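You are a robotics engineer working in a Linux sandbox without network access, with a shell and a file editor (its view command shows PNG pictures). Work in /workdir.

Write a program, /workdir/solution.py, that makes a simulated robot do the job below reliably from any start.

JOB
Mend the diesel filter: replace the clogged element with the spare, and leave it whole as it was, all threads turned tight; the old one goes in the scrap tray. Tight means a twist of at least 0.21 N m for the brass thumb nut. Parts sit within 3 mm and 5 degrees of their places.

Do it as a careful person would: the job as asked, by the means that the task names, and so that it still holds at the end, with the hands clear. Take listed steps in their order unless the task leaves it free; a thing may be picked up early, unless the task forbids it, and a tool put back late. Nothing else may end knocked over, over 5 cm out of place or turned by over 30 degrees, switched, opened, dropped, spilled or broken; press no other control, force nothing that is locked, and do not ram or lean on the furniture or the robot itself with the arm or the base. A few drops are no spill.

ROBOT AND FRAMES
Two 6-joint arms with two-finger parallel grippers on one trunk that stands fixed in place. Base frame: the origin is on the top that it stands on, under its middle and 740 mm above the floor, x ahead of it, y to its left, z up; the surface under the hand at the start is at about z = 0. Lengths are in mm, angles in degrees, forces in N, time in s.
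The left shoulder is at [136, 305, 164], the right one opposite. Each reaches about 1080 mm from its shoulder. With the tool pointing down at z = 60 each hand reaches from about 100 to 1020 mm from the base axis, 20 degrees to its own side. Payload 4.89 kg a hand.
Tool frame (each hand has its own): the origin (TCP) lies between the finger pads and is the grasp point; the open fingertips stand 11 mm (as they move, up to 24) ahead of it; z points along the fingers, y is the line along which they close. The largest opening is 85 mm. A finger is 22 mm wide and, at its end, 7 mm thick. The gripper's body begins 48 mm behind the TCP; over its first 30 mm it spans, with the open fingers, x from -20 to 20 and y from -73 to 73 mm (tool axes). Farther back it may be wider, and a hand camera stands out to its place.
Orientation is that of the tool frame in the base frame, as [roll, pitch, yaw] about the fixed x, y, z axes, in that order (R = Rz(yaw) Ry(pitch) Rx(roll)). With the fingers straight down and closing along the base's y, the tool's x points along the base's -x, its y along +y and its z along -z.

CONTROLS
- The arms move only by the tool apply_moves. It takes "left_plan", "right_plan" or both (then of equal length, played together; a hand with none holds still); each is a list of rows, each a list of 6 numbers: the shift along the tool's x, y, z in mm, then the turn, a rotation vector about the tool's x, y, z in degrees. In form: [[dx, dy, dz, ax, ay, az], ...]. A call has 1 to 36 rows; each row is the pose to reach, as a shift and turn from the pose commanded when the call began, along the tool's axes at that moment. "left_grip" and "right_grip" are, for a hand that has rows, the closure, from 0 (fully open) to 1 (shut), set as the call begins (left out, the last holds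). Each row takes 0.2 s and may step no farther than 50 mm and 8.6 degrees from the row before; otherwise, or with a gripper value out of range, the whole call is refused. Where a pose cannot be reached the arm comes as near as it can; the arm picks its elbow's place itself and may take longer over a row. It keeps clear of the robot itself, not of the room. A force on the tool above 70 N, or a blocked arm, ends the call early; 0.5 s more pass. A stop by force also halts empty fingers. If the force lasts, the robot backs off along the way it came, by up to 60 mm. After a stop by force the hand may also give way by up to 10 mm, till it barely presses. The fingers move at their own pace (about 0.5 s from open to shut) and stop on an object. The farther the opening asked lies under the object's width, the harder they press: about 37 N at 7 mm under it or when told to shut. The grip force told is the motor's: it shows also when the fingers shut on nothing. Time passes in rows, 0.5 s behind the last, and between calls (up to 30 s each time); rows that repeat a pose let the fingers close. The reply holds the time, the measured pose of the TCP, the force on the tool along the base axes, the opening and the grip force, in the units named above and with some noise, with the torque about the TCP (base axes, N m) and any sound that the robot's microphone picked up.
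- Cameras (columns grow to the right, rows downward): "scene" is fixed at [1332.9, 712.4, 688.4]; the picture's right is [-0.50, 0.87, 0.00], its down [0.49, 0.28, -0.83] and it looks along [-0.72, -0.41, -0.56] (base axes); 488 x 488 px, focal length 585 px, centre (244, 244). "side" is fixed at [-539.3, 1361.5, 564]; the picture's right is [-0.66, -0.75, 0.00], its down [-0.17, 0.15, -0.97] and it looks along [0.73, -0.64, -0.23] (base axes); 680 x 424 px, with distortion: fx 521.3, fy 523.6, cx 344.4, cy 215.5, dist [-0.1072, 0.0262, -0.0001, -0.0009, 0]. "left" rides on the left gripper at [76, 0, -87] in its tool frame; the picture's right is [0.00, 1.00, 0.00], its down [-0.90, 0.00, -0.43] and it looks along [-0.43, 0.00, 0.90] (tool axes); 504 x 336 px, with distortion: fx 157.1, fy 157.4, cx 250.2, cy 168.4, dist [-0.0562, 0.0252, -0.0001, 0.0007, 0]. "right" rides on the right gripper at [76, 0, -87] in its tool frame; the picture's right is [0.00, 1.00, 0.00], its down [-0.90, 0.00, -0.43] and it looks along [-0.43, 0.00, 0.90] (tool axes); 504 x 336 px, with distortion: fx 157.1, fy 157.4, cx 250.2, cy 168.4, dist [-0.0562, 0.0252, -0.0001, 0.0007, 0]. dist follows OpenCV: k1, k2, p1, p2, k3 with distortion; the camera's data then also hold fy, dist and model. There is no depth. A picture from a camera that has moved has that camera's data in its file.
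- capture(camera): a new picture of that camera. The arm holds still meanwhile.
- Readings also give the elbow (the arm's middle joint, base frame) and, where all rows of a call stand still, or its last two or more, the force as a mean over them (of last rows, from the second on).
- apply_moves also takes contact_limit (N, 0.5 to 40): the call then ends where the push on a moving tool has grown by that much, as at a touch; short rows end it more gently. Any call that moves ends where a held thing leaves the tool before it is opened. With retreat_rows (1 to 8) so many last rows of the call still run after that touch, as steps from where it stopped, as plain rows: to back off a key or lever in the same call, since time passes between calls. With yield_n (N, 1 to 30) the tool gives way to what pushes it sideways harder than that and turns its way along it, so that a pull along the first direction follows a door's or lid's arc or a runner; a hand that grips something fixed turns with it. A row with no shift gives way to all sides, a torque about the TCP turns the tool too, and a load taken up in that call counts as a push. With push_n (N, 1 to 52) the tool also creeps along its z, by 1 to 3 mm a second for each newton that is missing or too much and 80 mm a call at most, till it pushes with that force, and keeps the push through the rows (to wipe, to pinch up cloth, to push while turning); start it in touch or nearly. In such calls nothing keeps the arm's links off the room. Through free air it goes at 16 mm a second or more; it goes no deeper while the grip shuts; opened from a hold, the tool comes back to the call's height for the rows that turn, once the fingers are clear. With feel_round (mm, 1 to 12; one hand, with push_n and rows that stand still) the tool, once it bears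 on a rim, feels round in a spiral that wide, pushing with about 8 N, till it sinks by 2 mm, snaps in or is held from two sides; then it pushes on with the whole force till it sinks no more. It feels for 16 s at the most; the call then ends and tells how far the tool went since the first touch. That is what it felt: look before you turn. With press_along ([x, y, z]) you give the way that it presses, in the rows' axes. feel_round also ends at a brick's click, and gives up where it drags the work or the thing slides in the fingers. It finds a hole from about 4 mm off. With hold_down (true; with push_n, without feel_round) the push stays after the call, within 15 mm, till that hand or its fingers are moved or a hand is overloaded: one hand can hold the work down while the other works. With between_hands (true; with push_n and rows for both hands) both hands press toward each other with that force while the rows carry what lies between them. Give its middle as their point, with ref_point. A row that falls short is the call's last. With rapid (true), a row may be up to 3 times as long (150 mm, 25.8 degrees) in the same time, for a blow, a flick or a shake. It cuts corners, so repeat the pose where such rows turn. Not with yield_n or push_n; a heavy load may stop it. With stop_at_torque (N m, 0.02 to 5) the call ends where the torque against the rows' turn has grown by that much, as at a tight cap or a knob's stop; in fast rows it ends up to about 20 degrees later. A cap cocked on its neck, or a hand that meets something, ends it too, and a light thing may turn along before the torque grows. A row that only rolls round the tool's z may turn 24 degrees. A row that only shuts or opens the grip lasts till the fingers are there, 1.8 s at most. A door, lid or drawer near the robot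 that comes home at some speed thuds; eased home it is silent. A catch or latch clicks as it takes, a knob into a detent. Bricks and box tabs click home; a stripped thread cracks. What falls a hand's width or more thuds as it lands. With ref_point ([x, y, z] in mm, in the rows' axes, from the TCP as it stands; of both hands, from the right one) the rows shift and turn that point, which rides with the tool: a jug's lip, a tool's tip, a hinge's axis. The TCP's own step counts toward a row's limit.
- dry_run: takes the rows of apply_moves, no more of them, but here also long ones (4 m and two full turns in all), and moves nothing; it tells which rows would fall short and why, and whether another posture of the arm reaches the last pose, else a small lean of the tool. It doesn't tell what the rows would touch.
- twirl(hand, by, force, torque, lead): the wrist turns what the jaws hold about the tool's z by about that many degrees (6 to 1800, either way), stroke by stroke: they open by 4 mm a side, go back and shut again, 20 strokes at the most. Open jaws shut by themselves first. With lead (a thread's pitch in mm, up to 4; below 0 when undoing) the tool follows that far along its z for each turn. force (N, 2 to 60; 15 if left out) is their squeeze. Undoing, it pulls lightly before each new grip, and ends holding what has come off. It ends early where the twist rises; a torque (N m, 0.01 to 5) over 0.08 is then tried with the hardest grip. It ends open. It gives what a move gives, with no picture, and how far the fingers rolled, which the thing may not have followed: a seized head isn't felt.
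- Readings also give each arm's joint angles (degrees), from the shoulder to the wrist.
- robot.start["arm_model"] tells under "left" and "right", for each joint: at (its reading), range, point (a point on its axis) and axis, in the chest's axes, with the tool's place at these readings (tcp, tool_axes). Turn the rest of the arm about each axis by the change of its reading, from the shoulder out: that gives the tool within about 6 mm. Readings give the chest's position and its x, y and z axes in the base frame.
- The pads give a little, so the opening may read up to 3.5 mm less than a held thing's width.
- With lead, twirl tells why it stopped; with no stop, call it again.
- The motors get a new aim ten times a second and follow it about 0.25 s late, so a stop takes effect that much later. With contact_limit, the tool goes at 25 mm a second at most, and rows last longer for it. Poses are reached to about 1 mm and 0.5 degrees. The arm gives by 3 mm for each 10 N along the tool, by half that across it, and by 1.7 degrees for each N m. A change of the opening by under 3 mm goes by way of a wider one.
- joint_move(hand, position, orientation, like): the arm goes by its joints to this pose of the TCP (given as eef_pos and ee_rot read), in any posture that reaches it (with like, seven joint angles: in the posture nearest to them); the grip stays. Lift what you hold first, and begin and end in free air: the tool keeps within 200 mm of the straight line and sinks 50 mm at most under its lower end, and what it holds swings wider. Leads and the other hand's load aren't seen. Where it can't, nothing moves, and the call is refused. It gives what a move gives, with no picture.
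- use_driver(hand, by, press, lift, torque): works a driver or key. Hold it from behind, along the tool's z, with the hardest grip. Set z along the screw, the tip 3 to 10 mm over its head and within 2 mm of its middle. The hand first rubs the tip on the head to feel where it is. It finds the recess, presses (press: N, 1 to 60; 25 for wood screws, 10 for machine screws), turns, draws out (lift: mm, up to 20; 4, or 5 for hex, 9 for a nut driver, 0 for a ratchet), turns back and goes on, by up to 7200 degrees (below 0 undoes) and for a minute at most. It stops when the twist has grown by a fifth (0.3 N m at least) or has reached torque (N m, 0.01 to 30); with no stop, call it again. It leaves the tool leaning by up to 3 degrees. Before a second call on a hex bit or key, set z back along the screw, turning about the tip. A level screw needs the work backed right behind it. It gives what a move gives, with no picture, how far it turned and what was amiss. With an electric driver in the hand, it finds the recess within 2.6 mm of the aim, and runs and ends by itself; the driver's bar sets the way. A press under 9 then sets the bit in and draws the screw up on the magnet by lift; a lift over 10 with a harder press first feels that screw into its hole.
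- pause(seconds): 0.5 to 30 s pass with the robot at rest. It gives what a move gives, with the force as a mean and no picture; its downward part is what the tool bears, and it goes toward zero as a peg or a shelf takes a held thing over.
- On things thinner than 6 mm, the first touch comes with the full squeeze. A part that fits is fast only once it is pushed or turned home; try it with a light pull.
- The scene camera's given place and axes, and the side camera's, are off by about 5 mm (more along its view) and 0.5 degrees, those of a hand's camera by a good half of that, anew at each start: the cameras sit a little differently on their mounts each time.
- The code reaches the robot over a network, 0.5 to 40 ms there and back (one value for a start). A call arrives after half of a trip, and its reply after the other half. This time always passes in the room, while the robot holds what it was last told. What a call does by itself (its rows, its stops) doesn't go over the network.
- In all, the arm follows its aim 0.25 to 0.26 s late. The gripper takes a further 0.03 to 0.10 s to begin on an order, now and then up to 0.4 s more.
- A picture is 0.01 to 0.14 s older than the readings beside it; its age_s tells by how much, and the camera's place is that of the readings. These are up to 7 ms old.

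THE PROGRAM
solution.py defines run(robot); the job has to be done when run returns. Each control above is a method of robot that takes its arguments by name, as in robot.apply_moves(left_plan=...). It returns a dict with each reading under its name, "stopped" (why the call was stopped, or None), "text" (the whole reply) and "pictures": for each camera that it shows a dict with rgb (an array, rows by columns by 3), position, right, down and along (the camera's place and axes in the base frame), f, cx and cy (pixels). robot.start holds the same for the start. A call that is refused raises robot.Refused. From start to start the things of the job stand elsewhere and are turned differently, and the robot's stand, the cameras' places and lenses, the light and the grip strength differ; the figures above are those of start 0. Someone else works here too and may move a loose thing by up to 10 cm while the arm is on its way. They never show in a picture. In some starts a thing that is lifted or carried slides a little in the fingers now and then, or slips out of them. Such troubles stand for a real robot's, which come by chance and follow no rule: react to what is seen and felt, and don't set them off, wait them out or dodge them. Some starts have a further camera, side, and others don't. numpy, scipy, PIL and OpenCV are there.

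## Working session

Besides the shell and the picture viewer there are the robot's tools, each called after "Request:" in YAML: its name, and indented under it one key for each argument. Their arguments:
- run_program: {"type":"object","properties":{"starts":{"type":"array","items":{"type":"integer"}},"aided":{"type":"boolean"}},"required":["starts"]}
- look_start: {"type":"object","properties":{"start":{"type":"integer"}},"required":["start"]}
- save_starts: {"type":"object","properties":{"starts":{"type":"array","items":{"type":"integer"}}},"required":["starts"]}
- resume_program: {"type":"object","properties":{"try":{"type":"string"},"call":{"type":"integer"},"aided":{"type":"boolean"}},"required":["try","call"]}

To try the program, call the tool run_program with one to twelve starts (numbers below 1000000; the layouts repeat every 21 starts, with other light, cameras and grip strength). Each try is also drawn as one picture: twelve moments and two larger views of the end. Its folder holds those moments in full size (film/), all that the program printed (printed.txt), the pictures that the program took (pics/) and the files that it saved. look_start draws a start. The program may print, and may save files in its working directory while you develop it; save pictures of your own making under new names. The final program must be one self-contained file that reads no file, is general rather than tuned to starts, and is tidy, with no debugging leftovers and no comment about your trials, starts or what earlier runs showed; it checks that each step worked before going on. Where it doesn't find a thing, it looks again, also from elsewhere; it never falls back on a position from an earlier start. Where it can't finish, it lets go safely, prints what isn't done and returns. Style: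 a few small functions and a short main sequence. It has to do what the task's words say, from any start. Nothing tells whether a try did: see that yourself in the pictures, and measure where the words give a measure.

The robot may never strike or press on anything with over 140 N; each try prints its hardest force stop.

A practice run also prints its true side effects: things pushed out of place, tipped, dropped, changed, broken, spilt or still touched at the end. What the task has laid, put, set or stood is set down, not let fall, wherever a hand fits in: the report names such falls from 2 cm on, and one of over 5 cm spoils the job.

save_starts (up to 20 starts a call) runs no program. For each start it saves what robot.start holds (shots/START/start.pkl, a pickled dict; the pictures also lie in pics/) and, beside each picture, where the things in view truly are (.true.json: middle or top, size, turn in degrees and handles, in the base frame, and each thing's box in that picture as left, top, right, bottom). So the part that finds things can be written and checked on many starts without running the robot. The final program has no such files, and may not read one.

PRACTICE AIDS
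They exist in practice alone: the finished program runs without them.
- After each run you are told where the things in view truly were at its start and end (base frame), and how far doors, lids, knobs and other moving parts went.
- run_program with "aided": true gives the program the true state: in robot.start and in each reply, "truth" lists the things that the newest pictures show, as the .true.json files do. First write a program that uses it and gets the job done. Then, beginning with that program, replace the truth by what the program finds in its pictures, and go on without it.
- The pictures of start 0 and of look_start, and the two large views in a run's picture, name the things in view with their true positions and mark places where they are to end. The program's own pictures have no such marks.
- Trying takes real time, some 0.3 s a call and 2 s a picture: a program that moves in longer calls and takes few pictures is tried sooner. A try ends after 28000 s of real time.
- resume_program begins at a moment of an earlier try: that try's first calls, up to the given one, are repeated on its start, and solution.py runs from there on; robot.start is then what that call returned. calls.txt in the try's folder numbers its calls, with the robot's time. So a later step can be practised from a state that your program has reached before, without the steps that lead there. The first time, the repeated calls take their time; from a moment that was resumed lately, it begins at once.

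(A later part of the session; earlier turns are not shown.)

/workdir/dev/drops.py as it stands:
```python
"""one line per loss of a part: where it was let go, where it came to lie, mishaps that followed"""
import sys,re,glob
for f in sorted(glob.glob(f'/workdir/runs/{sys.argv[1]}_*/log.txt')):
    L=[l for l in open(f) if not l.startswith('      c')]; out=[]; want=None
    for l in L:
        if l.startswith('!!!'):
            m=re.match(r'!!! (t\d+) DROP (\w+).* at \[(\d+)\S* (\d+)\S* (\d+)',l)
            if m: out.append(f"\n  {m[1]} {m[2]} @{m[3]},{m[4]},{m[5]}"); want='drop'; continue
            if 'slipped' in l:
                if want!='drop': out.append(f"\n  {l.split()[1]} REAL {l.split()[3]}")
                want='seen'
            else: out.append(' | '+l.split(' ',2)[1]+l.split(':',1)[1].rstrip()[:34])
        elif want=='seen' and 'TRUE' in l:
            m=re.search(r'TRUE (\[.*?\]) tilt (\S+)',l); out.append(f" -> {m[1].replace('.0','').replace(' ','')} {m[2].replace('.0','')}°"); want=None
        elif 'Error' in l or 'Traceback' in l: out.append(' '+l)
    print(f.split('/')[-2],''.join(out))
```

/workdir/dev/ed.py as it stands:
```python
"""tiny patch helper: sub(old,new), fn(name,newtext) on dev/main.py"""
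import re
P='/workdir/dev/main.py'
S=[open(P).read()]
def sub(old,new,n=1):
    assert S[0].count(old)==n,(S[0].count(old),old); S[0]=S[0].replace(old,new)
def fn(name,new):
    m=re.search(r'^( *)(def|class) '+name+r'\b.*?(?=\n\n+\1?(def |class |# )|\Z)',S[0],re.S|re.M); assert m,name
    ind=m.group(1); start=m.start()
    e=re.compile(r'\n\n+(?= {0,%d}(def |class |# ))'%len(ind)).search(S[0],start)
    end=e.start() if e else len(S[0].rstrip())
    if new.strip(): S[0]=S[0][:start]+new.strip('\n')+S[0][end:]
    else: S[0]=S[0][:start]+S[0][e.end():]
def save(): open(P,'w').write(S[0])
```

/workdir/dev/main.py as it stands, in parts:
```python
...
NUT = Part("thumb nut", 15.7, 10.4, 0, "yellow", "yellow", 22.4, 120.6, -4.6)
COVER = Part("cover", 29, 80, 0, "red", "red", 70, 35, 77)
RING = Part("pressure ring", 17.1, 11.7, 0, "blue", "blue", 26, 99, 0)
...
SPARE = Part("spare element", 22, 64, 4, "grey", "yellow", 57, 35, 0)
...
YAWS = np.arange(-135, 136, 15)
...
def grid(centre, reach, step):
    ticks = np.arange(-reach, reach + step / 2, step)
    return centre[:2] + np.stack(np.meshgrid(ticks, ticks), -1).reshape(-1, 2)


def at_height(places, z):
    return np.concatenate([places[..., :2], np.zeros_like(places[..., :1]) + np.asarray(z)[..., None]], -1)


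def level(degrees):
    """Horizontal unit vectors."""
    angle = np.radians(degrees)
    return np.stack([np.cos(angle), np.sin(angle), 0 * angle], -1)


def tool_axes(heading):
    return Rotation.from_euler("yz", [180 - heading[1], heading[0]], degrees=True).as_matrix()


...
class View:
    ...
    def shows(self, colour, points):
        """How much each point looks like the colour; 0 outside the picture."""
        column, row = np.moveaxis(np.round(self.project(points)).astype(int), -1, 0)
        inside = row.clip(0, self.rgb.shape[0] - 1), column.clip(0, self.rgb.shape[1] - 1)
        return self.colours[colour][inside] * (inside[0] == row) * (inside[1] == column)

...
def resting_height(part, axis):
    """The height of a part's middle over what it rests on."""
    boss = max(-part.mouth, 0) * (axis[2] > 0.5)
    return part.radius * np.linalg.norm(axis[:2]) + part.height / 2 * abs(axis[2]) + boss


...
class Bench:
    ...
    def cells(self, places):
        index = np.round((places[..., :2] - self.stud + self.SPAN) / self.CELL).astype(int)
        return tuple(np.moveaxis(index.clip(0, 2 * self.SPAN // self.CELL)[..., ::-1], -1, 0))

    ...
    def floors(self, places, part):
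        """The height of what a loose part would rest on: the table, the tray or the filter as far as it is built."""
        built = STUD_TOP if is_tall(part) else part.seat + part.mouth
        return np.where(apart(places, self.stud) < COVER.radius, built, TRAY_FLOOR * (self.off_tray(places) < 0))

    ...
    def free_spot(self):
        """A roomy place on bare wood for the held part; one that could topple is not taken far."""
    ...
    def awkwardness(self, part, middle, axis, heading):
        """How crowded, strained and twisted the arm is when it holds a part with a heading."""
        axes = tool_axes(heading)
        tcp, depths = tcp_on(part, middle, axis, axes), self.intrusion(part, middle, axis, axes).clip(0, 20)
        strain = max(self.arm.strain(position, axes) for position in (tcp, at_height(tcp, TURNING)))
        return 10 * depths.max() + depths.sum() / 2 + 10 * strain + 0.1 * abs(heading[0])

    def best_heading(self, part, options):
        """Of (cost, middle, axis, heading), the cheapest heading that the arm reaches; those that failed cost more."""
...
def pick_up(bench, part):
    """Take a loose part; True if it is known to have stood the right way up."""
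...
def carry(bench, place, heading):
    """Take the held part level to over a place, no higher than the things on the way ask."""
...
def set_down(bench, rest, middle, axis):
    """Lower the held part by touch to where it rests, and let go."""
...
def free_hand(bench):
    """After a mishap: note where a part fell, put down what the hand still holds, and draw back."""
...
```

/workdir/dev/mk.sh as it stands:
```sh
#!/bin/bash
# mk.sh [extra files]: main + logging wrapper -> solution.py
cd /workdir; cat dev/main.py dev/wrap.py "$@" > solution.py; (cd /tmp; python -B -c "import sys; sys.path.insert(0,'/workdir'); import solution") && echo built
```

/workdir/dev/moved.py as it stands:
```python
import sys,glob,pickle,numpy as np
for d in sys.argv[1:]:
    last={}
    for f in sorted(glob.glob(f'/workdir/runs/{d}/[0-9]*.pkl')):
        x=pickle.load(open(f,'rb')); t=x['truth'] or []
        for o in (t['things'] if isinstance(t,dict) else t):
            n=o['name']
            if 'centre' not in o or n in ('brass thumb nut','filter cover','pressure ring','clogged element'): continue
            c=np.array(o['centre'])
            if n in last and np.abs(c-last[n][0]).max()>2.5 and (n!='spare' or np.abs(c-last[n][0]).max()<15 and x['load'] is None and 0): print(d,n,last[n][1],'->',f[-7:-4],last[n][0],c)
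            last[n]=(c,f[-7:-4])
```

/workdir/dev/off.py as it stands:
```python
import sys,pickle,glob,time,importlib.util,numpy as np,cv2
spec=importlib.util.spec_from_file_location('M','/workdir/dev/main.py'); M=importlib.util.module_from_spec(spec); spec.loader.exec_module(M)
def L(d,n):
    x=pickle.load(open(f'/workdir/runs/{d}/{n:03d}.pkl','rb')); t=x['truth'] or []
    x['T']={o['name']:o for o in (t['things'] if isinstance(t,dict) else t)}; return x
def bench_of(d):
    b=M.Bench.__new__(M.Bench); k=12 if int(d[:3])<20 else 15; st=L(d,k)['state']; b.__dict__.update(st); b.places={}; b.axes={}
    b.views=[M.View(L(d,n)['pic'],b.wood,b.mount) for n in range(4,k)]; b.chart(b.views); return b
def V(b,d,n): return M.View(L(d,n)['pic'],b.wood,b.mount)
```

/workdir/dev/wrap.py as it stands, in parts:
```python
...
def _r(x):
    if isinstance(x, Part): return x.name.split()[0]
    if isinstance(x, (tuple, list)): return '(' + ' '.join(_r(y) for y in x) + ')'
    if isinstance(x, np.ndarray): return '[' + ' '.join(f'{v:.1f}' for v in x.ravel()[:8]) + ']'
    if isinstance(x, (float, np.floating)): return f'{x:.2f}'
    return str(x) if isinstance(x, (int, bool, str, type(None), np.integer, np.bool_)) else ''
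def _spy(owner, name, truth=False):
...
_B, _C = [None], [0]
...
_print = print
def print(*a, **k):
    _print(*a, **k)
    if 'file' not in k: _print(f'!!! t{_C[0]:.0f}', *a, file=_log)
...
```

View /tmp/c.png

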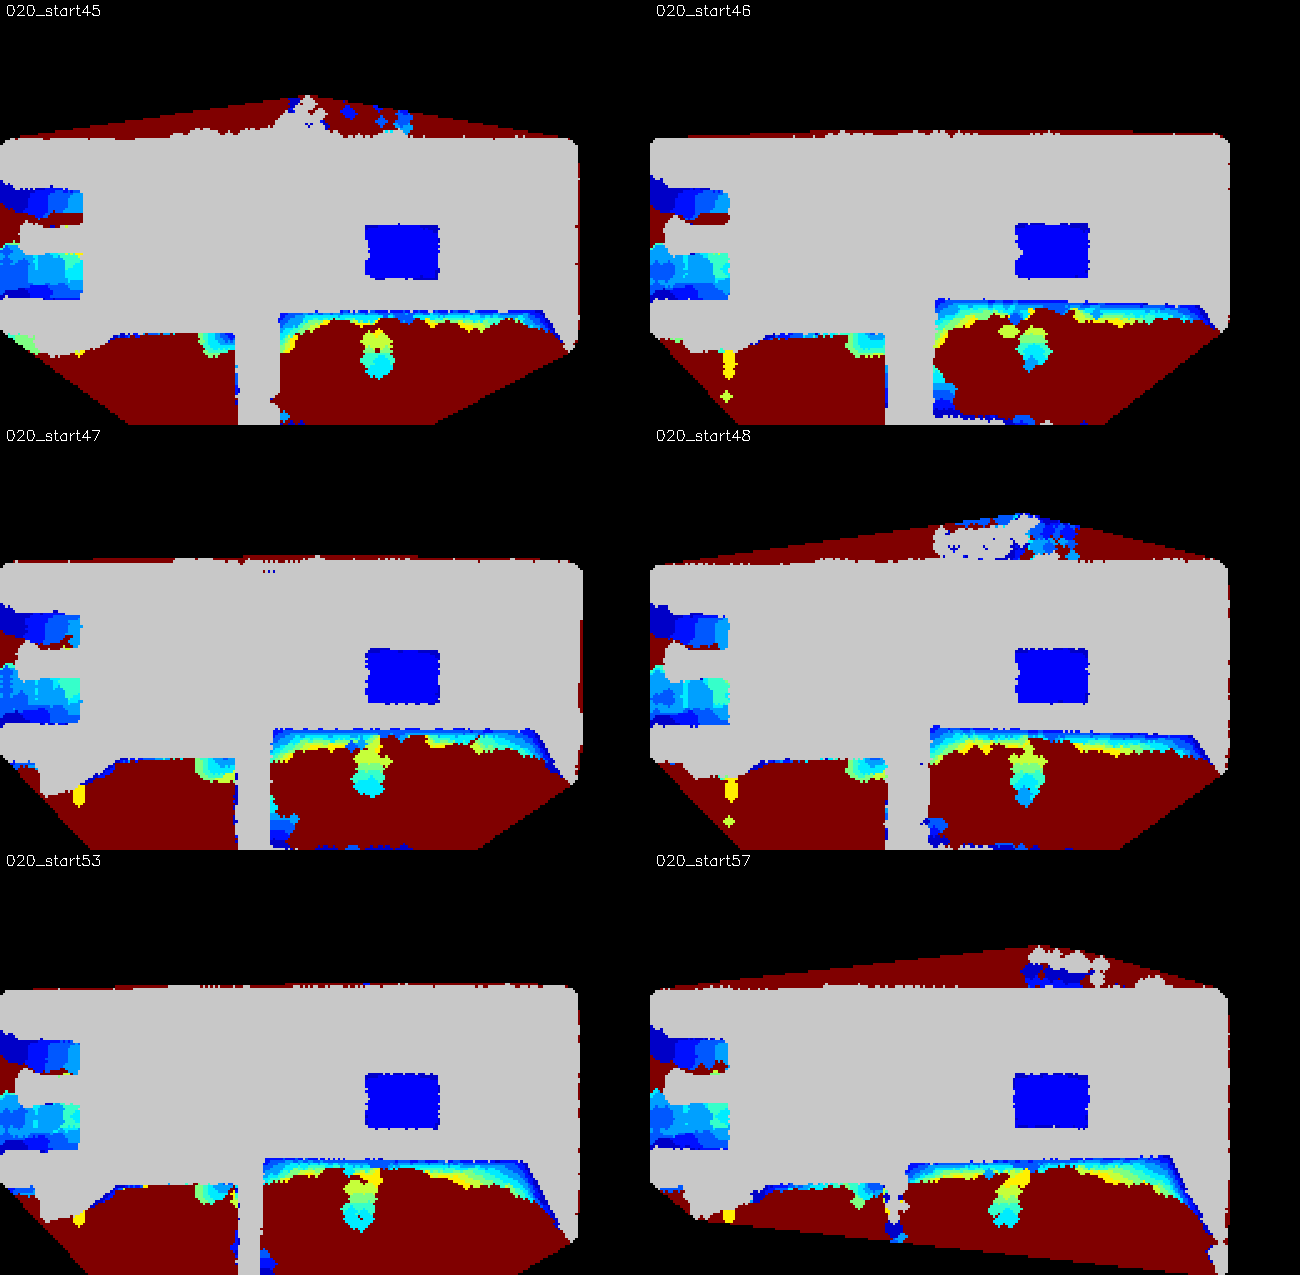

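```bash
cd /workdir; cat > /tmp/w.py <<'E'
import sys; sys.path.insert(0,'/workdir/dev')
from off import *
T=[]
for d in ['020_start45','020_start48','020_start57','020_start50','020_start52','020_start53']:
    b=bench_of(d); cells=M.grid(b.stud,b.SPAN,b.CELL)
    w=sum(v.shows('wood',M.at_height(cells,0))>0.6 for v in b.views).reshape(321,321)
    im=cv2.applyColorMap(np.uint8(w/11*255),cv2.COLORMAP_JET); im[w==0]=0
    im=im[::-1]; im=cv2.resize(im[80:220,:260],None,fx=2.5,fy=2.5,interpolation=cv2.INTER_NEAREST); cv2.putText(im,d,(5,15),0,.5,(255,255,255)); T.append(im)
    print(d,'floor max',w[cells.reshape(321,321,2)[...,1]>512].max())
cv2.imwrite('/tmp/c.png',np.vstack([np.hstack(T[i:i+2]) for i in (0,2,4)]))
E
python /tmp/w.py
```

```text
020_start45 floor max 5
020_start48 floor max 6
020_start57 floor max 4
020_start50 floor max 6
020_start52 floor max 4
020_start53 floor max 4
```

View /tmp/c.png

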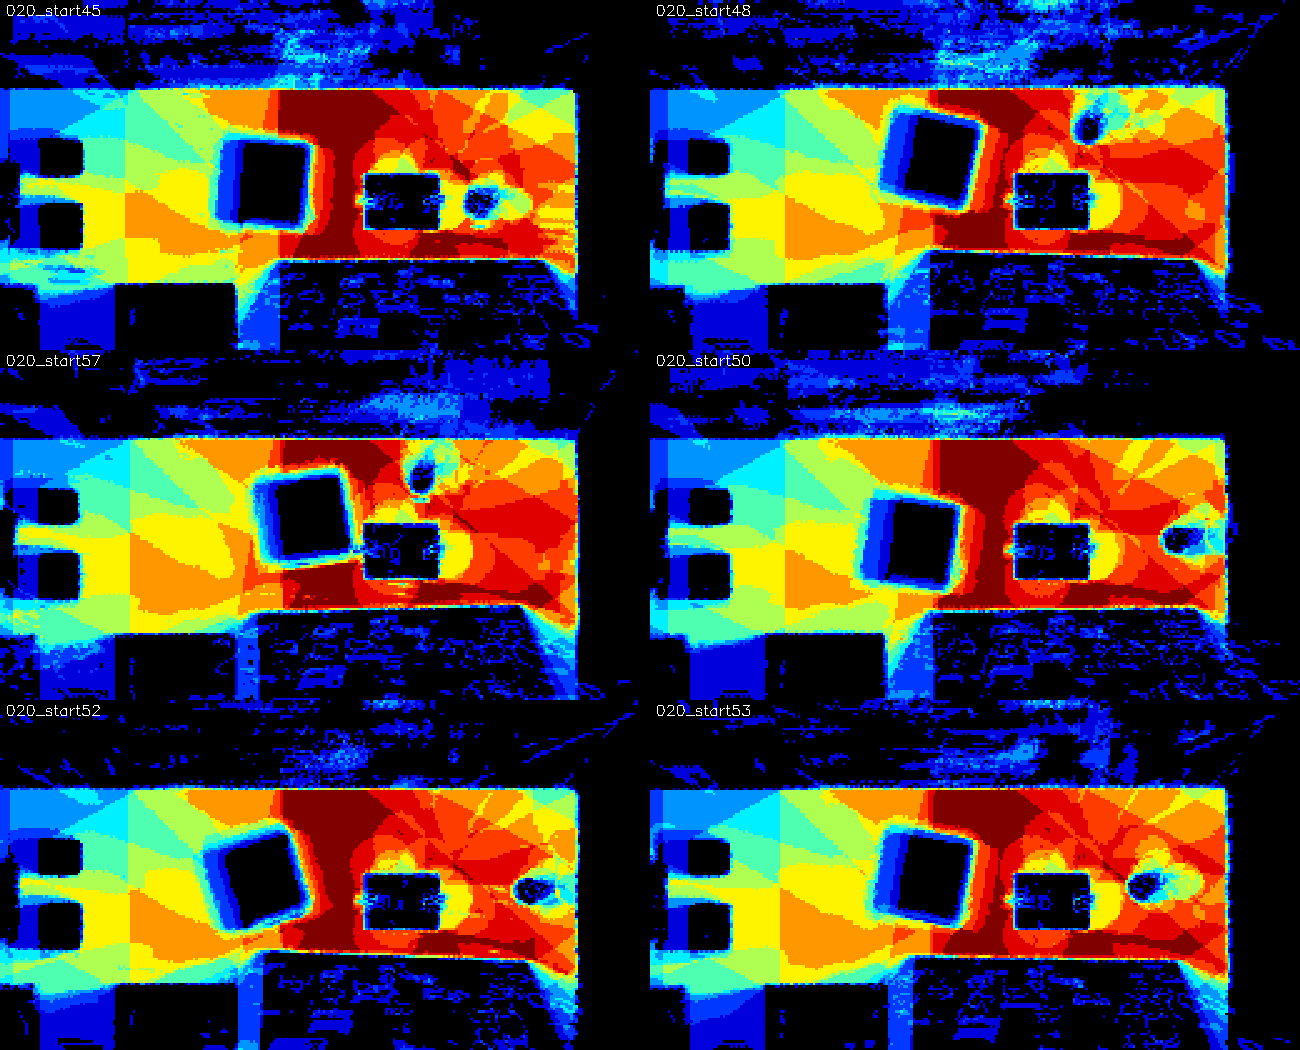

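```bash
cd /workdir; python - <<'E'
import sys; sys.path.insert(0,'/workdir/dev')
from ed import *
fn('chart','''
    def chart(self, views):
        """Map the room on the bare wood, and the height from which wood is seen past things; off the table, -1."""
        def clear(height, needed=2):
            witnesses = sum(view.shows("wood", at_height(cells, height)) > 0.6 for view in views)
            return ndimage.binary_opening(witnesses.reshape(2 * self.SPAN // self.CELL + 1, -1) >= needed, iterations=2)

        cells = grid(self.stud, self.SPAN, self.CELL)
        patches, _ = ndimage.label(clear(0, 0.4 * len(views)))
        bare = patches == np.argmax(np.bincount(patches[patches > 0], minlength=2))
        on_table = np.float32([*np.argwhere(bare)[:, ::-1], (self.SPAN - self.stud) / self.CELL])  # as is the robot
        table = cv2.fillConvexPoly(np.zeros(bare.shape), np.int32(cv2.boxPoints(cv2.minAreaRect(on_table)) + 0.5), 1)
        skyline = np.min([np.where(clear(height), height, 280) for height in range(0, 200, 20)], 0)
        self.room = self.CELL * ndimage.distance_transform_edt(bare)
        self.skyline = np.where(table, ndimage.grey_opening(skyline * table, 5), -1)
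''')
save()
E
cat > /tmp/w.py <<'E'
import sys; sys.path.insert(0,'/workdir/dev')
from off import *
T=[]
for d in ['020_start45','020_start48','020_start57','020_start50','020_start46','020_start47','019_start39','018_start26']:
    b=bench_of(d); sky=b.skyline
    im=cv2.applyColorMap(np.uint8(np.clip(sky,0,280)/280*255),cv2.COLORMAP_JET); im[sky<0]=0; im[sky==0]=(140,140,140); im[b.room>0]=(220,220,220)
    im=im[::-1]; im=cv2.resize(im[100:250,:260],None,fx=2,fy=2,interpolation=cv2.INTER_NEAREST); cv2.putText(im,d,(5,15),0,.5,(255,255,255)); T.append(im)
cv2.imwrite('/tmp/c.png',np.vstack([np.hstack(T[i:i+2]) for i in (0,2,4,6)]))
E
python /tmp/w.py
```

```text
(no output)
```

View /tmp/c.png

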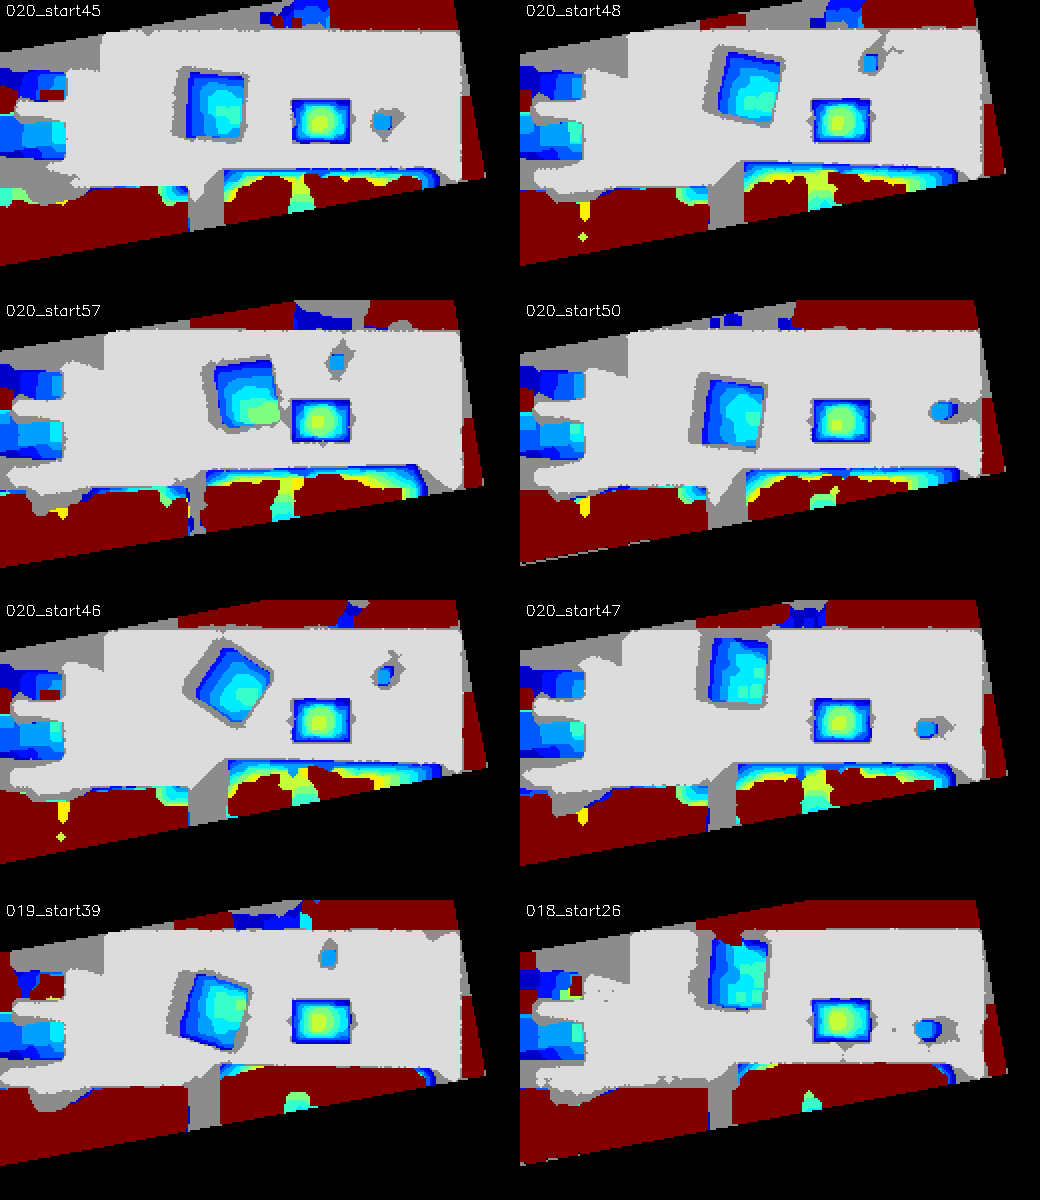

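```bash
cd /workdir; python - <<'E'
import sys; sys.path.insert(0,'/workdir/dev')
from ed import *
fn('chart','''
    def chart(self, views):
        """Map the room on the bare wood, and the height from which wood is seen past things; off the table, -1."""
        def clear(height, needed=2):
            witnesses = sum(view.shows("wood", at_height(cells, height)) > 0.6 for view in views)
            return ndimage.binary_opening(witnesses.reshape(2 * self.SPAN // self.CELL + 1, -1) >= needed, iterations=2)

        cells = grid(self.stud, self.SPAN, self.CELL)
        patches, _ = ndimage.label(clear(0, 0.4 * len(views)))
        bare = patches == np.argmax(np.bincount(patches[patches > 0], minlength=2))
        skyline = np.min([np.where(clear(height), height, 280) for height in range(0, 200, 20)], 0)
        left_edge, far_edge = np.argwhere(bare).max(0)
        skyline[left_edge:] = skyline[:, far_edge:] = -1
        self.room, self.skyline = self.CELL * ndimage.distance_transform_edt(bare), ndimage.grey_opening(skyline, 5)
''')
save()
E
python /tmp/w.py
```

```text
(no output)
```

View /tmp/c.png

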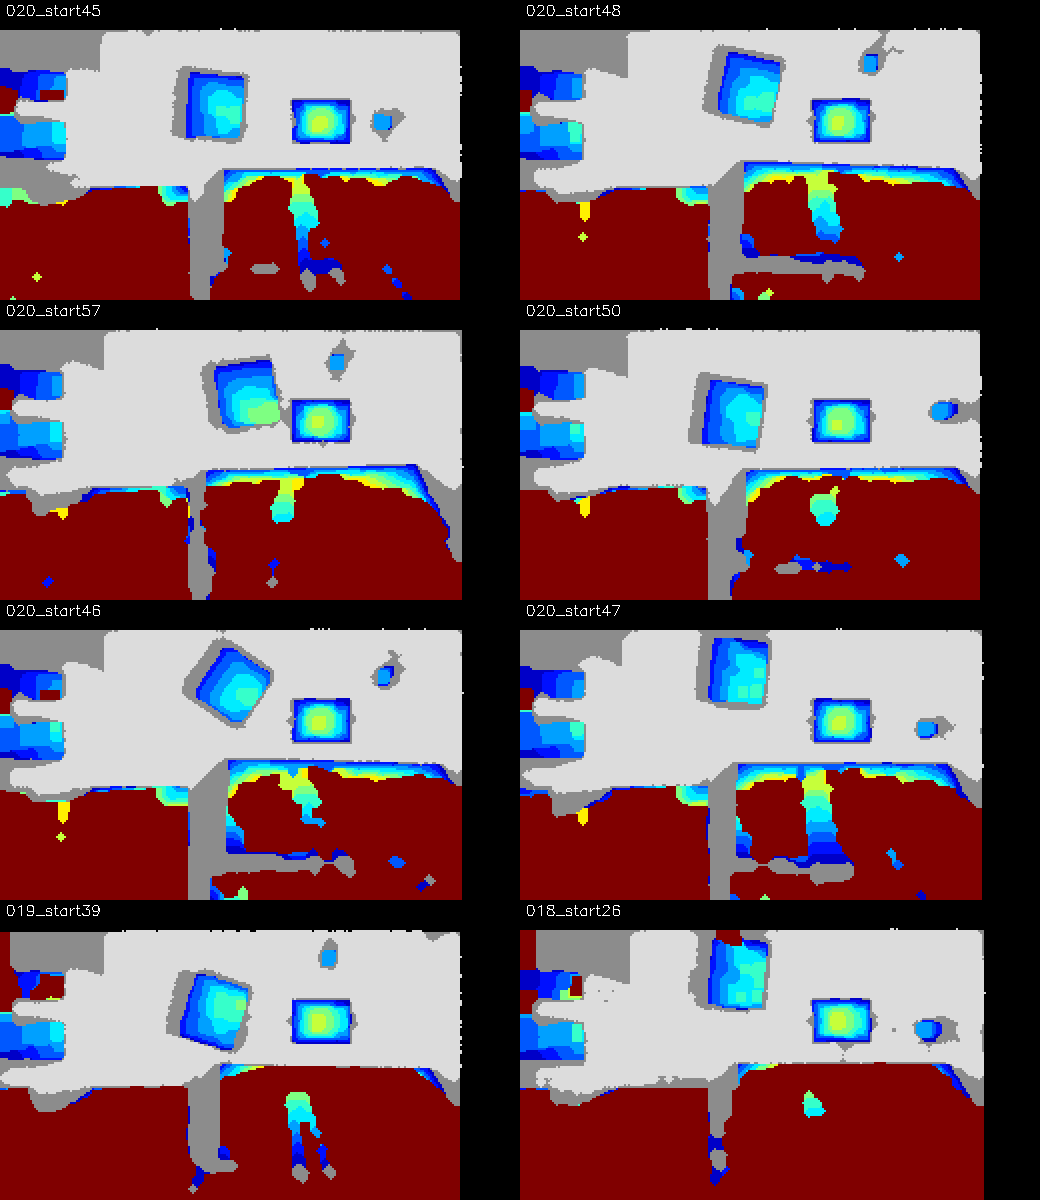

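```bash
cd /workdir; dev/mk.sh
```

```text
built
```

Request:
run_program:
  starts: [64,68,77,80]
  aided: true

```text
start 64: the program ran to its end; ended at 512 s after 371 calls; force stops 0; side effects: none; picture: runs/021_start64/film.png
truly, at the start (base frame, mm): spare middle [769.0, 415.0, 32.0], turned -41.0 degrees; filter cover middle [830.0, 320.0, 76.0], turned -180.0 degrees; brass thumb nut middle [830.0, 320.0, 124.0], turned -180.0 degrees; scrap tray top [639.0, 328.0, 4.0], turned -16.0 degrees; model boat leaflet middle [469.0, -20.0, 133.0], turned -90.0 degrees; cabin roof middle [322.0, -20.0, 21.0], turned -90.0 degrees; roof rest middle [322.0, -20.0, 6.0], turned -90.0 degrees; blue cabin middle [290.0, 390.0, 17.0], turned -90.0 degrees; model hull middle [205.0, -20.0, 26.0], turned -90.0 degrees; scrap tray middle [639.0, 328.0, 15.0], turned 164.0 degrees; red cabin middle [290.0, 280.0, 21.0], turned -90.0 degrees
truly, at the end (base frame, mm): spare middle [831.0, 320.0, 67.0], turned -41.0 degrees; filter cover middle [831.0, 320.0, 76.0], turned -180.0 degrees; brass thumb nut middle [830.0, 320.0, 123.0], turned 76.0 degrees; clogged element middle [635.0, 326.0, 36.0], turned 180.0 degrees; scrap tray top [639.0, 328.0, 4.0], turned -16.0 degrees; model boat leaflet middle [469.0, -20.0, 133.0], turned -90.0 degrees; diesel filter leaflet middle [848.0, 134.0, 133.0], turned -180.0 degrees; cabin roof middle [322.0, -20.0, 21.0], turned -90.0 degrees; roof rest middle [322.0, -20.0, 6.0], turned -90.0 degrees; scrap tray middle [639.0, 328.0, 15.0], turned 164.0 degrees; model hull middle [205.0, -20.0, 26.0], turned -90.0 degrees; red cabin middle [290.0, 280.0, 21.0], turned -90.0 degrees
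truly, parts that move: nutcracker lever turns from 0 (shut) to 76 (open) degrees: -0 at the start, -0 to -0 on the way, -0 at the end

start 68: the program ran to its end; ended at 532 s after 378 calls; force stops 0; side effects: none; picture: runs/021_start68/film.png
truly, at the start (base frame, mm): spare middle [992.0, 305.0, 32.0], turned 166.0 degrees; filter cover middle [830.0, 320.0, 76.0], turned -180.0 degrees; brass thumb nut middle [830.0, 320.0, 124.0], turned -180.0 degrees; scrap tray top [633.0, 409.0, 4.0], turned -6.0 degrees; model boat leaflet middle [469.0, -20.0, 133.0], turned -90.0 degrees; diesel filter leaflet middle [830.0, 143.0, 133.0], turned -180.0 degrees; fuse box leaflet middle [820.0, -81.0, 133.0], turned 0.0 degrees; cabin roof middle [322.0, -20.0, 21.0], turned -90.0 degrees; roof rest middle [322.0, -20.0, 6.0], turned -90.0 degrees; scrap tray middle [633.0, 409.0, 15.0], turned 174.0 degrees; large orange fuse middle [624.0, -265.0, 23.0], turned -90.0 degrees; blue cabin middle [290.0, 390.0, 17.0], turned -90.0 degrees
truly, at the end (base frame, mm): spare middle [830.0, 320.0, 67.0], turned -162.0 degrees; filter cover middle [830.0, 321.0, 76.0], turned -177.0 degrees; brass thumb nut middle [830.0, 320.0, 123.0], turned 74.0 degrees; clogged element middle [628.0, 403.0, 36.0], turned -180.0 degrees; scrap tray top [633.0, 409.0, 4.0], turned -6.0 degrees; model boat leaflet middle [469.0, -20.0, 133.0], turned -90.0 degrees; diesel filter leaflet middle [830.0, 143.0, 133.0], turned -180.0 degrees; fuse box leaflet middle [820.0, -81.0, 133.0], turned 0.0 degrees; scrap tray middle [633.0, 409.0, 15.0], turned 174.0 degrees; cabin roof middle [322.0, -20.0, 21.0], turned -90.0 degrees; roof rest middle [322.0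, -20.0, 6.0], turned -90.0 degrees; large orange fuse middle [624.0, -265.0, 23.0], turned -90.0 degrees
truly, parts that move: nutcracker lever turns from 0 (shut) to 76 (open) degrees: -0 at the start, -0 to -0 on the way, -0 at the end; kitchen scale tare button slides from 0 (shut) to 2 (open) mm: -0 at the start, -0 to -0 on the way, -0 at the end; candle drawer slides from 0 (shut) to 335 (open) mm: 0 at the start, 0 to 0 on the way, 0 at the end
put_aside pressure ring: it slipped out of the fingers

start 77: the program ran to its end; ended at 542 s after 386 calls; force stops 0; side effects: none; picture: runs/021_start77/film.png
truly, at the start (base frame, mm): spare middle [894.0, 406.0, 32.0], turned 158.0 degrees; filter cover middle [830.0, 320.0, 76.0], turned -180.0 degrees; brass thumb nut middle [830.0, 320.0, 124.0], turned -180.0 degrees; scrap tray top [671.0, 380.0, 4.0], turned -7.0 degrees; model boat leaflet middle [469.0, -20.0, 133.0], turned -90.0 degrees; cabin roof middle [322.0, -20.0, 21.0], turned -90.0 degrees; roof rest middle [322.0, -20.0, 6.0], turned -90.0 degrees; scrap tray middle [671.0, 380.0, 15.0], turned 173.0 degrees; model hull middle [205.0, -20.0, 26.0], turned -90.0 degrees; blue cabin middle [290.0, 390.0, 17.0], turned -90.0 degrees
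truly, at the end (base frame, mm): spare middle [829.0, 320.0, 67.0], turned 158.0 degrees; filter cover middle [830.0, 320.0, 76.0], turned -180.0 degrees; brass thumb nut middle [830.0, 320.0, 123.0], turned 70.0 degrees; clogged element middle [674.0, 377.0, 36.0], turned -180.0 degrees; scrap tray top [671.0, 380.0, 4.0], turned -7.0 degrees; diesel filter leaflet middle [851.0, 139.0, 133.0], turned 178.0 degrees; model boat leaflet middle [469.0, -20.0, 133.0], turned -90.0 degrees; scrap tray middle [671.0, 380.0, 15.0], turned 173.0 degrees; cabin roof middle [322.0, -20.0, 21.0], turned -90.0 degrees; roof rest middle [322.0, -20.0, 6.0], turned -90.0 degrees; model hull middle [205.0, -20.0, 26.0], turned -90.0 degrees
truly, parts that move: nutcracker lever turns from 0 (shut) to 76 (open) degrees: -0 at the start, -0 to -0 on the way, -0 at the end
screw_down thumb nut: it slipped out of the fingers

start 80: the program ran to its end; ended at 495 s after 336 calls; force stops 0; side effects: none; picture: runs/021_start80/film.png
truly, at the start (base frame, mm): spare middle [953.0, 277.0, 32.0], turned 83.0 degrees; filter cover middle [830.0, 320.0, 76.0], turned -180.0 degrees; brass thumb nut middle [830.0, 320.0, 124.0], turned -180.0 degrees; scrap tray top [680.0, 366.0, 4.0], turned -29.0 degrees; model boat leaflet middle [469.0, -20.0, 133.0], turned -90.0 degrees; cabin roof middle [322.0, -20.0, 21.0], turned -90.0 degrees; model hull middle [205.0, -20.0, 26.0], turned -90.0 degrees
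truly, at the end (base frame, mm): spare middle [829.0, 320.0, 67.0], turned 128.0 degrees; filter cover middle [830.0, 319.0, 76.0], turned -179.0 degrees; brass thumb nut middle [830.0, 320.0, 123.0], turned 74.0 degrees; clogged element middle [678.0, 365.0, 36.0], turned 180.0 degrees; scrap tray top [680.0, 366.0, 4.0], turned -29.0 degrees; diesel filter leaflet middle [840.0, 131.0, 133.0], turned 180.0 degrees; model boat leaflet middle [469.0, -20.0, 133.0], turned -90.0 degrees; scrap tray middle [680.0, 366.0, 15.0], turned 151.0 degrees; cabin roof middle [322.0, -20.0, 21.0], turned -90.0 degrees; model hull middle [205.0, -20.0, 26.0], turned -90.0 degrees
truly, parts that move: nutcracker lever turns from 0 (shut) to 76 (open) degrees: -0 at the start, -0 to -0 on the way, -0 at the end
```

```bash
cd /workdir; python dev/drops.py 021; python dev/moved.py $(cd runs; ls -d 021_*); for d in runs/021_*; do echo $d; grep -E "free_spot|enter|find_slide" $d/log.txt | sed -e 's/TRUE.*//' -e 's/^ *[0-9]* //' | cut -c1-70 | paste -sd'|' ; grep -E "^      c" $d/log.txt | grep -o "Tz 0\.[3-9][0-9]*" | tail -1; done
```

```text
021_start64 
021_start68 
  t184 REAL pressure -> [540,266,6] 0°
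021_start77 
  t354 REAL thumb -> [502,307,8] 0°
021_start80 
runs/021_start64
t125 free_spot thumb -> [453.8 328.4]|t129 find_slide thumb -> (0.56 [-0.5 -0.1 0.4 0.0]) |t158 free_spot cover -> [873.8 436.4]|t160 find_slide cover -> (0.62 [0.1 0.1 -0.9 0.3]) |t183 free_spot pressure -> [489.8 424.4]|t186 find_slide pressure -> (0.43 [-1.1 0.2 0.3 -0.0]) |t217 find_slide clogged -> (0.57 [2.8 0.2 -1.7 -3.7]) |t261 find_slide spare -> (0.69 [-0.2 0.2 -0.6 -1.5]) |t267 enter spare -> 118.20|t305 find_slide pressure -> (0.40 [-0.9 0.5 0.8 -0.0]) |t317 enter pressure -> 99.00|t345 find_slide cover -> (0.64 [-1.1 0.1 -1.0 0.3]) |t352 enter cover -> 47.60|t390 find_slide thumb -> (0.47 [0.2 0.0 -0.5 0.0]) |t395 enter thumb -> 128.10
Tz 0.38
runs/021_start68
t123 free_spot thumb -> [465.7 316.4]|t126 find_slide thumb -> (0.55 [0.3 0.1 -0.3 -0.0]) |t157 free_spot cover -> [825.7 436.4]|t159 find_slide cover -> (0.59 [-0.4 0.2 0.6 0.6]) |t180 free_spot pressure -> [549.7 268.4]|t183 find_slide pressure -> (0.00 [-15.8 0.4 -8.1 0.0]) |t218 free_spot pressure -> [549.7 268.4]|t219 find_slide pressure -> (0.41 [0.4 0.4 -0.2 -0.0]) |t246 find_slide clogged -> (0.52 [2.4 0.4 -1.9 -3.2]) |t288 find_slide spare -> (0.49 [0.0 -0.2 -0.2 0.8]) |t300 enter spare -> 47.06|t338 find_slide pressure -> (0.38 [-1.5 0.3 0.5 -0.0]) |t345 enter pressure -> 99.00|t371 find_slide cover -> (0.58 [-0.2 0.3 -0.9 0.5]) |t380 enter cover -> 42.60|t413 find_slide thumb -> (0.46 [0.0 0.0 0.1 0.0]) |t418 enter thumb -> 128.20
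Tz 0.4
runs/021_start77
t122 free_spot thumb -> [502.1 304.3]|t126 find_slide thumb -> (0.51 [-1.1 -0.0 0.5 0.0]) |t157 free_spot cover -> [802.1 424.3]|t160 find_slide cover -> (0.63 [-0.4 -0.2 -1.1 0.6]) |t184 free_spot pressure -> [490.1 412.3]|t187 find_slide pressure -> (0.44 [-1.1 0.3 0.3 -0.0]) |t220 find_slide clogged -> (0.57 [-0.5 0.2 -0.1 -0.7]) |t246 find_slide spare -> (0.64 [-0.9 0.1 -0.7 0.3]) |t250 enter spare -> 118.40|t287 find_slide pressure -> (0.40 [-0.5 0.2 -0.5 -0.0]) |t293 enter pressure -> 118.90|t318 find_slide cover -> (0.64 [-0.2 0.2 -1.1 0.4]) |t325 enter cover -> 42.50|t386 free_spot thumb -> [502.1 304.3]|t387 find_slide thumb -> (0.49 [-0.7 0.1 0.1 -0.0]) |t420 find_slide thumb -> (0.49 [-0.2 0.3 -0.3 -0.0]) |t423 enter thumb -> 129.10
Tz 0.36
runs/021_start80
t127 free_spot thumb -> [513.8 280.2]|t131 find_slide thumb -> (0.59 [-0.1 0.4 0.1 -0.0]) |t160 free_spot cover -> [825.8 436.2]|t162 find_slide cover -> (0.63 [-0.2 0.3 -1.0 0.6]) |t186 free_spot pressure -> [501.8 412.2]|t189 find_slide pressure -> (0.50 [-0.4 0.2 -0.7 -0.0]) |t220 find_slide clogged -> (0.57 [2.9 -0.1 -2.3 -3.0]) |t251 find_slide spare -> (0.73 [0.7 -0.3 -1.1 -0.8]) |t255 enter spare -> 119.30|t293 find_slide pressure -> (0.45 [-0.6 -0.3 -0.5 -0.0]) |t303 enter pressure -> 99.00|t329 find_slide cover -> (0.63 [-0.5 -0.2 -0.9 0.6]) |t343 enter cover -> 35.10|t375 find_slide thumb -> (0.53 [0.9 -0.1 -1.0 -0.0]) |t379 enter thumb -> 128.40
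Tz 0.41
```

```bash
cd /workdir; cat > dev/e7.py <<'E'

# experiment: lay parts down in awkward places, to practise the recovery
import random
_grasps, _only = grasps, [None]
def grasps(bench, part, middle, axis, leans):
    for g in _grasps(bench, part, middle, axis, leans):
        if not _only[0] or _only[0](g): yield g
def _lay(bench, part, place, headings, keep):
    _only[0] = keep
    try: pick_up(bench, part)
    finally: _only[0] = None
    if place is None: place = bench.free_spot()
    def option(h):
        axis = tool_axes(h) @ bench.hold[1]; middle = at_height(place, bench.floors(place, part) + resting_height(part, axis))
        return bench.awkwardness(part, middle, axis, h), middle, axis, h
    h = bench.best_heading(part, map(option, headings(bench.arm.heading))); _, middle, axis, _ = option(h)
    rest = middle - tool_axes(h) @ bench.hold[0]; carry(bench, rest, h); set_down(bench, rest, middle, axis)
def _knock(bench, part, name, place, bearing):
    _print(f"!!! t{_C[0]:.0f} KNOCK {part.name} {name} to {_r(np.array(place))} {bearing:.0f}", file=_log); bench.failed.clear()
    try:
        _lay(bench, part, None, lambda h: [(y, -h[1]) for y in YAWS], lambda g: abs(g[3][1]) == 45)
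        yaws = [y for y in ((bearing + 90 + 180) % 360 - 180, (bearing - 90 + 180) % 360 - 180) if abs(y) < 172]
        _lay(bench, part, np.array(place[:2], float), lambda h: [(y, l) for y in yaws for l in range(-40, 41, 5)], lambda g: abs(g[2] @ tool_axes(g[3])[:, 1]) > 0.7)
    except Mishap as m:
        print('KNOCK failed:', m); free_hand(bench)
    bench.axes.pop(part, None); bench.places[part] = bench.places[part] + [25, -20, 0]; bench.failed.clear()
    _print(f"!!! t{_C[0]:.0f} KNOCKED", file=_log)
def _scene(bench, part, name):
    t, r = bench.tray, part.radius + 1.5; turn = (t[2] + 45) % 90 - 45
    side = lambda a, d: at_height(t, 0) + d * level(turn + a)
    return dict(cabin=([318 + r, 280, 0], 90), blue=([318 + r, 390, 0], 90), traywall=(side(180, 58 - r), turn + 90), trayside=(side(-90, 58 - r), turn),
                outside=(side(180, 66 + r), turn + 90), far=([1005, 440 if bench.places.get(SPARE, [0, 0])[1] < 370 or part is SPARE else 290, 0], 80), farslant=([985, 400, 0], 130),
                beyond=([900 + r, 325, 0], 90), plate=([830, 365 + r, 0], 10), edge=([470, 470, 0], 15), leaflet=([470, 192 + r + 25, 0], 8))[name]
_PLANS = [dict(nut='cabin', cover='outside', spare='far'), dict(ring='traywall', cover='far', spare='outside'), dict(nut='trayside', ring='blue', spare='farslant'),
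          dict(ring='outside', cover='cabin', spare='beyond'), dict(nut='leaflet', cover='edge', ring='far'), dict(nut='outside', ring='beyond', spare='plate')]
_NAMES = {NUT: 'nut', COVER: 'cover', RING: 'ring', SPARE: 'spare'}
_fit, _done = fit, set()
def fit(bench, part):
    x = bench.tray[0]; plan = _PLANS[_PICK[min(_PICK, key=lambda k: np.hypot(k[0] - bench.tray[0], k[1] - bench.tray[1]))]]
    if part not in _done and _NAMES[part] in plan:
        _done.add(part); name = plan[_NAMES[part]]; _knock(bench, part, name, *_scene(bench, part, name))
    _fit(bench, part)
def screw_down(bench, part): fit(bench, part)
_spy(None, 'feel_top')
_PICK = {(626, 345): 0, (633, 409): 1, (653, 380): 2, (686, 367): 3, (615, 350): 4, (694, 372): 5}
E
sed -i 's/_PICK = .*/_PICK = {(626, 345): 0, (633, 409): 1, (653, 380): 2, (671, 380): 3, (639, 328): 4, (694, 372): 5}/' dev/e7.py
sed -i "s/if want!='drop': out/if want!='drop': out/; s/            else: out.append(' | '+l.split(' ',2)\[1\]+l.split(':',1)\[1\].rstrip()\[:34\])/            elif 'KNOCK' in l: out.append(('\\\\n  ' if 'KNOCK ' in l and 'failed' not in l else ' | ')+l[4:].rstrip()[:60]); want='seen' if 'KNOCKED' in l else None\n&/" dev/drops.py; cat dev/drops.py | tail -8; dev/mk.sh dev/e7.py
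```

```text
                if want!='drop': out.append(f"\n  {l.split()[1]} REAL {l.split()[3]}")
                want='seen'
            elif 'KNOCK' in l: out.append(('\n  ' if 'KNOCK ' in l and 'failed' not in l else ' | ')+l[4:].rstrip()[:60]); want='seen' if 'KNOCKED' in l else None
            else: out.append(' | '+l.split(' ',2)[1]+l.split(':',1)[1].rstrip()[:34])
        elif want=='seen' and 'TRUE' in l:
            m=re.search(r'TRUE (\[.*?\]) tilt (\S+)',l); out.append(f" -> {m[1].replace('.0','').replace(' ','')} {m[2].replace('.0','')}°"); want=None
        elif 'Error' in l or 'Traceback' in l: out.append(' '+l)
    print(f.split('/')[-2],''.join(out))
built
```

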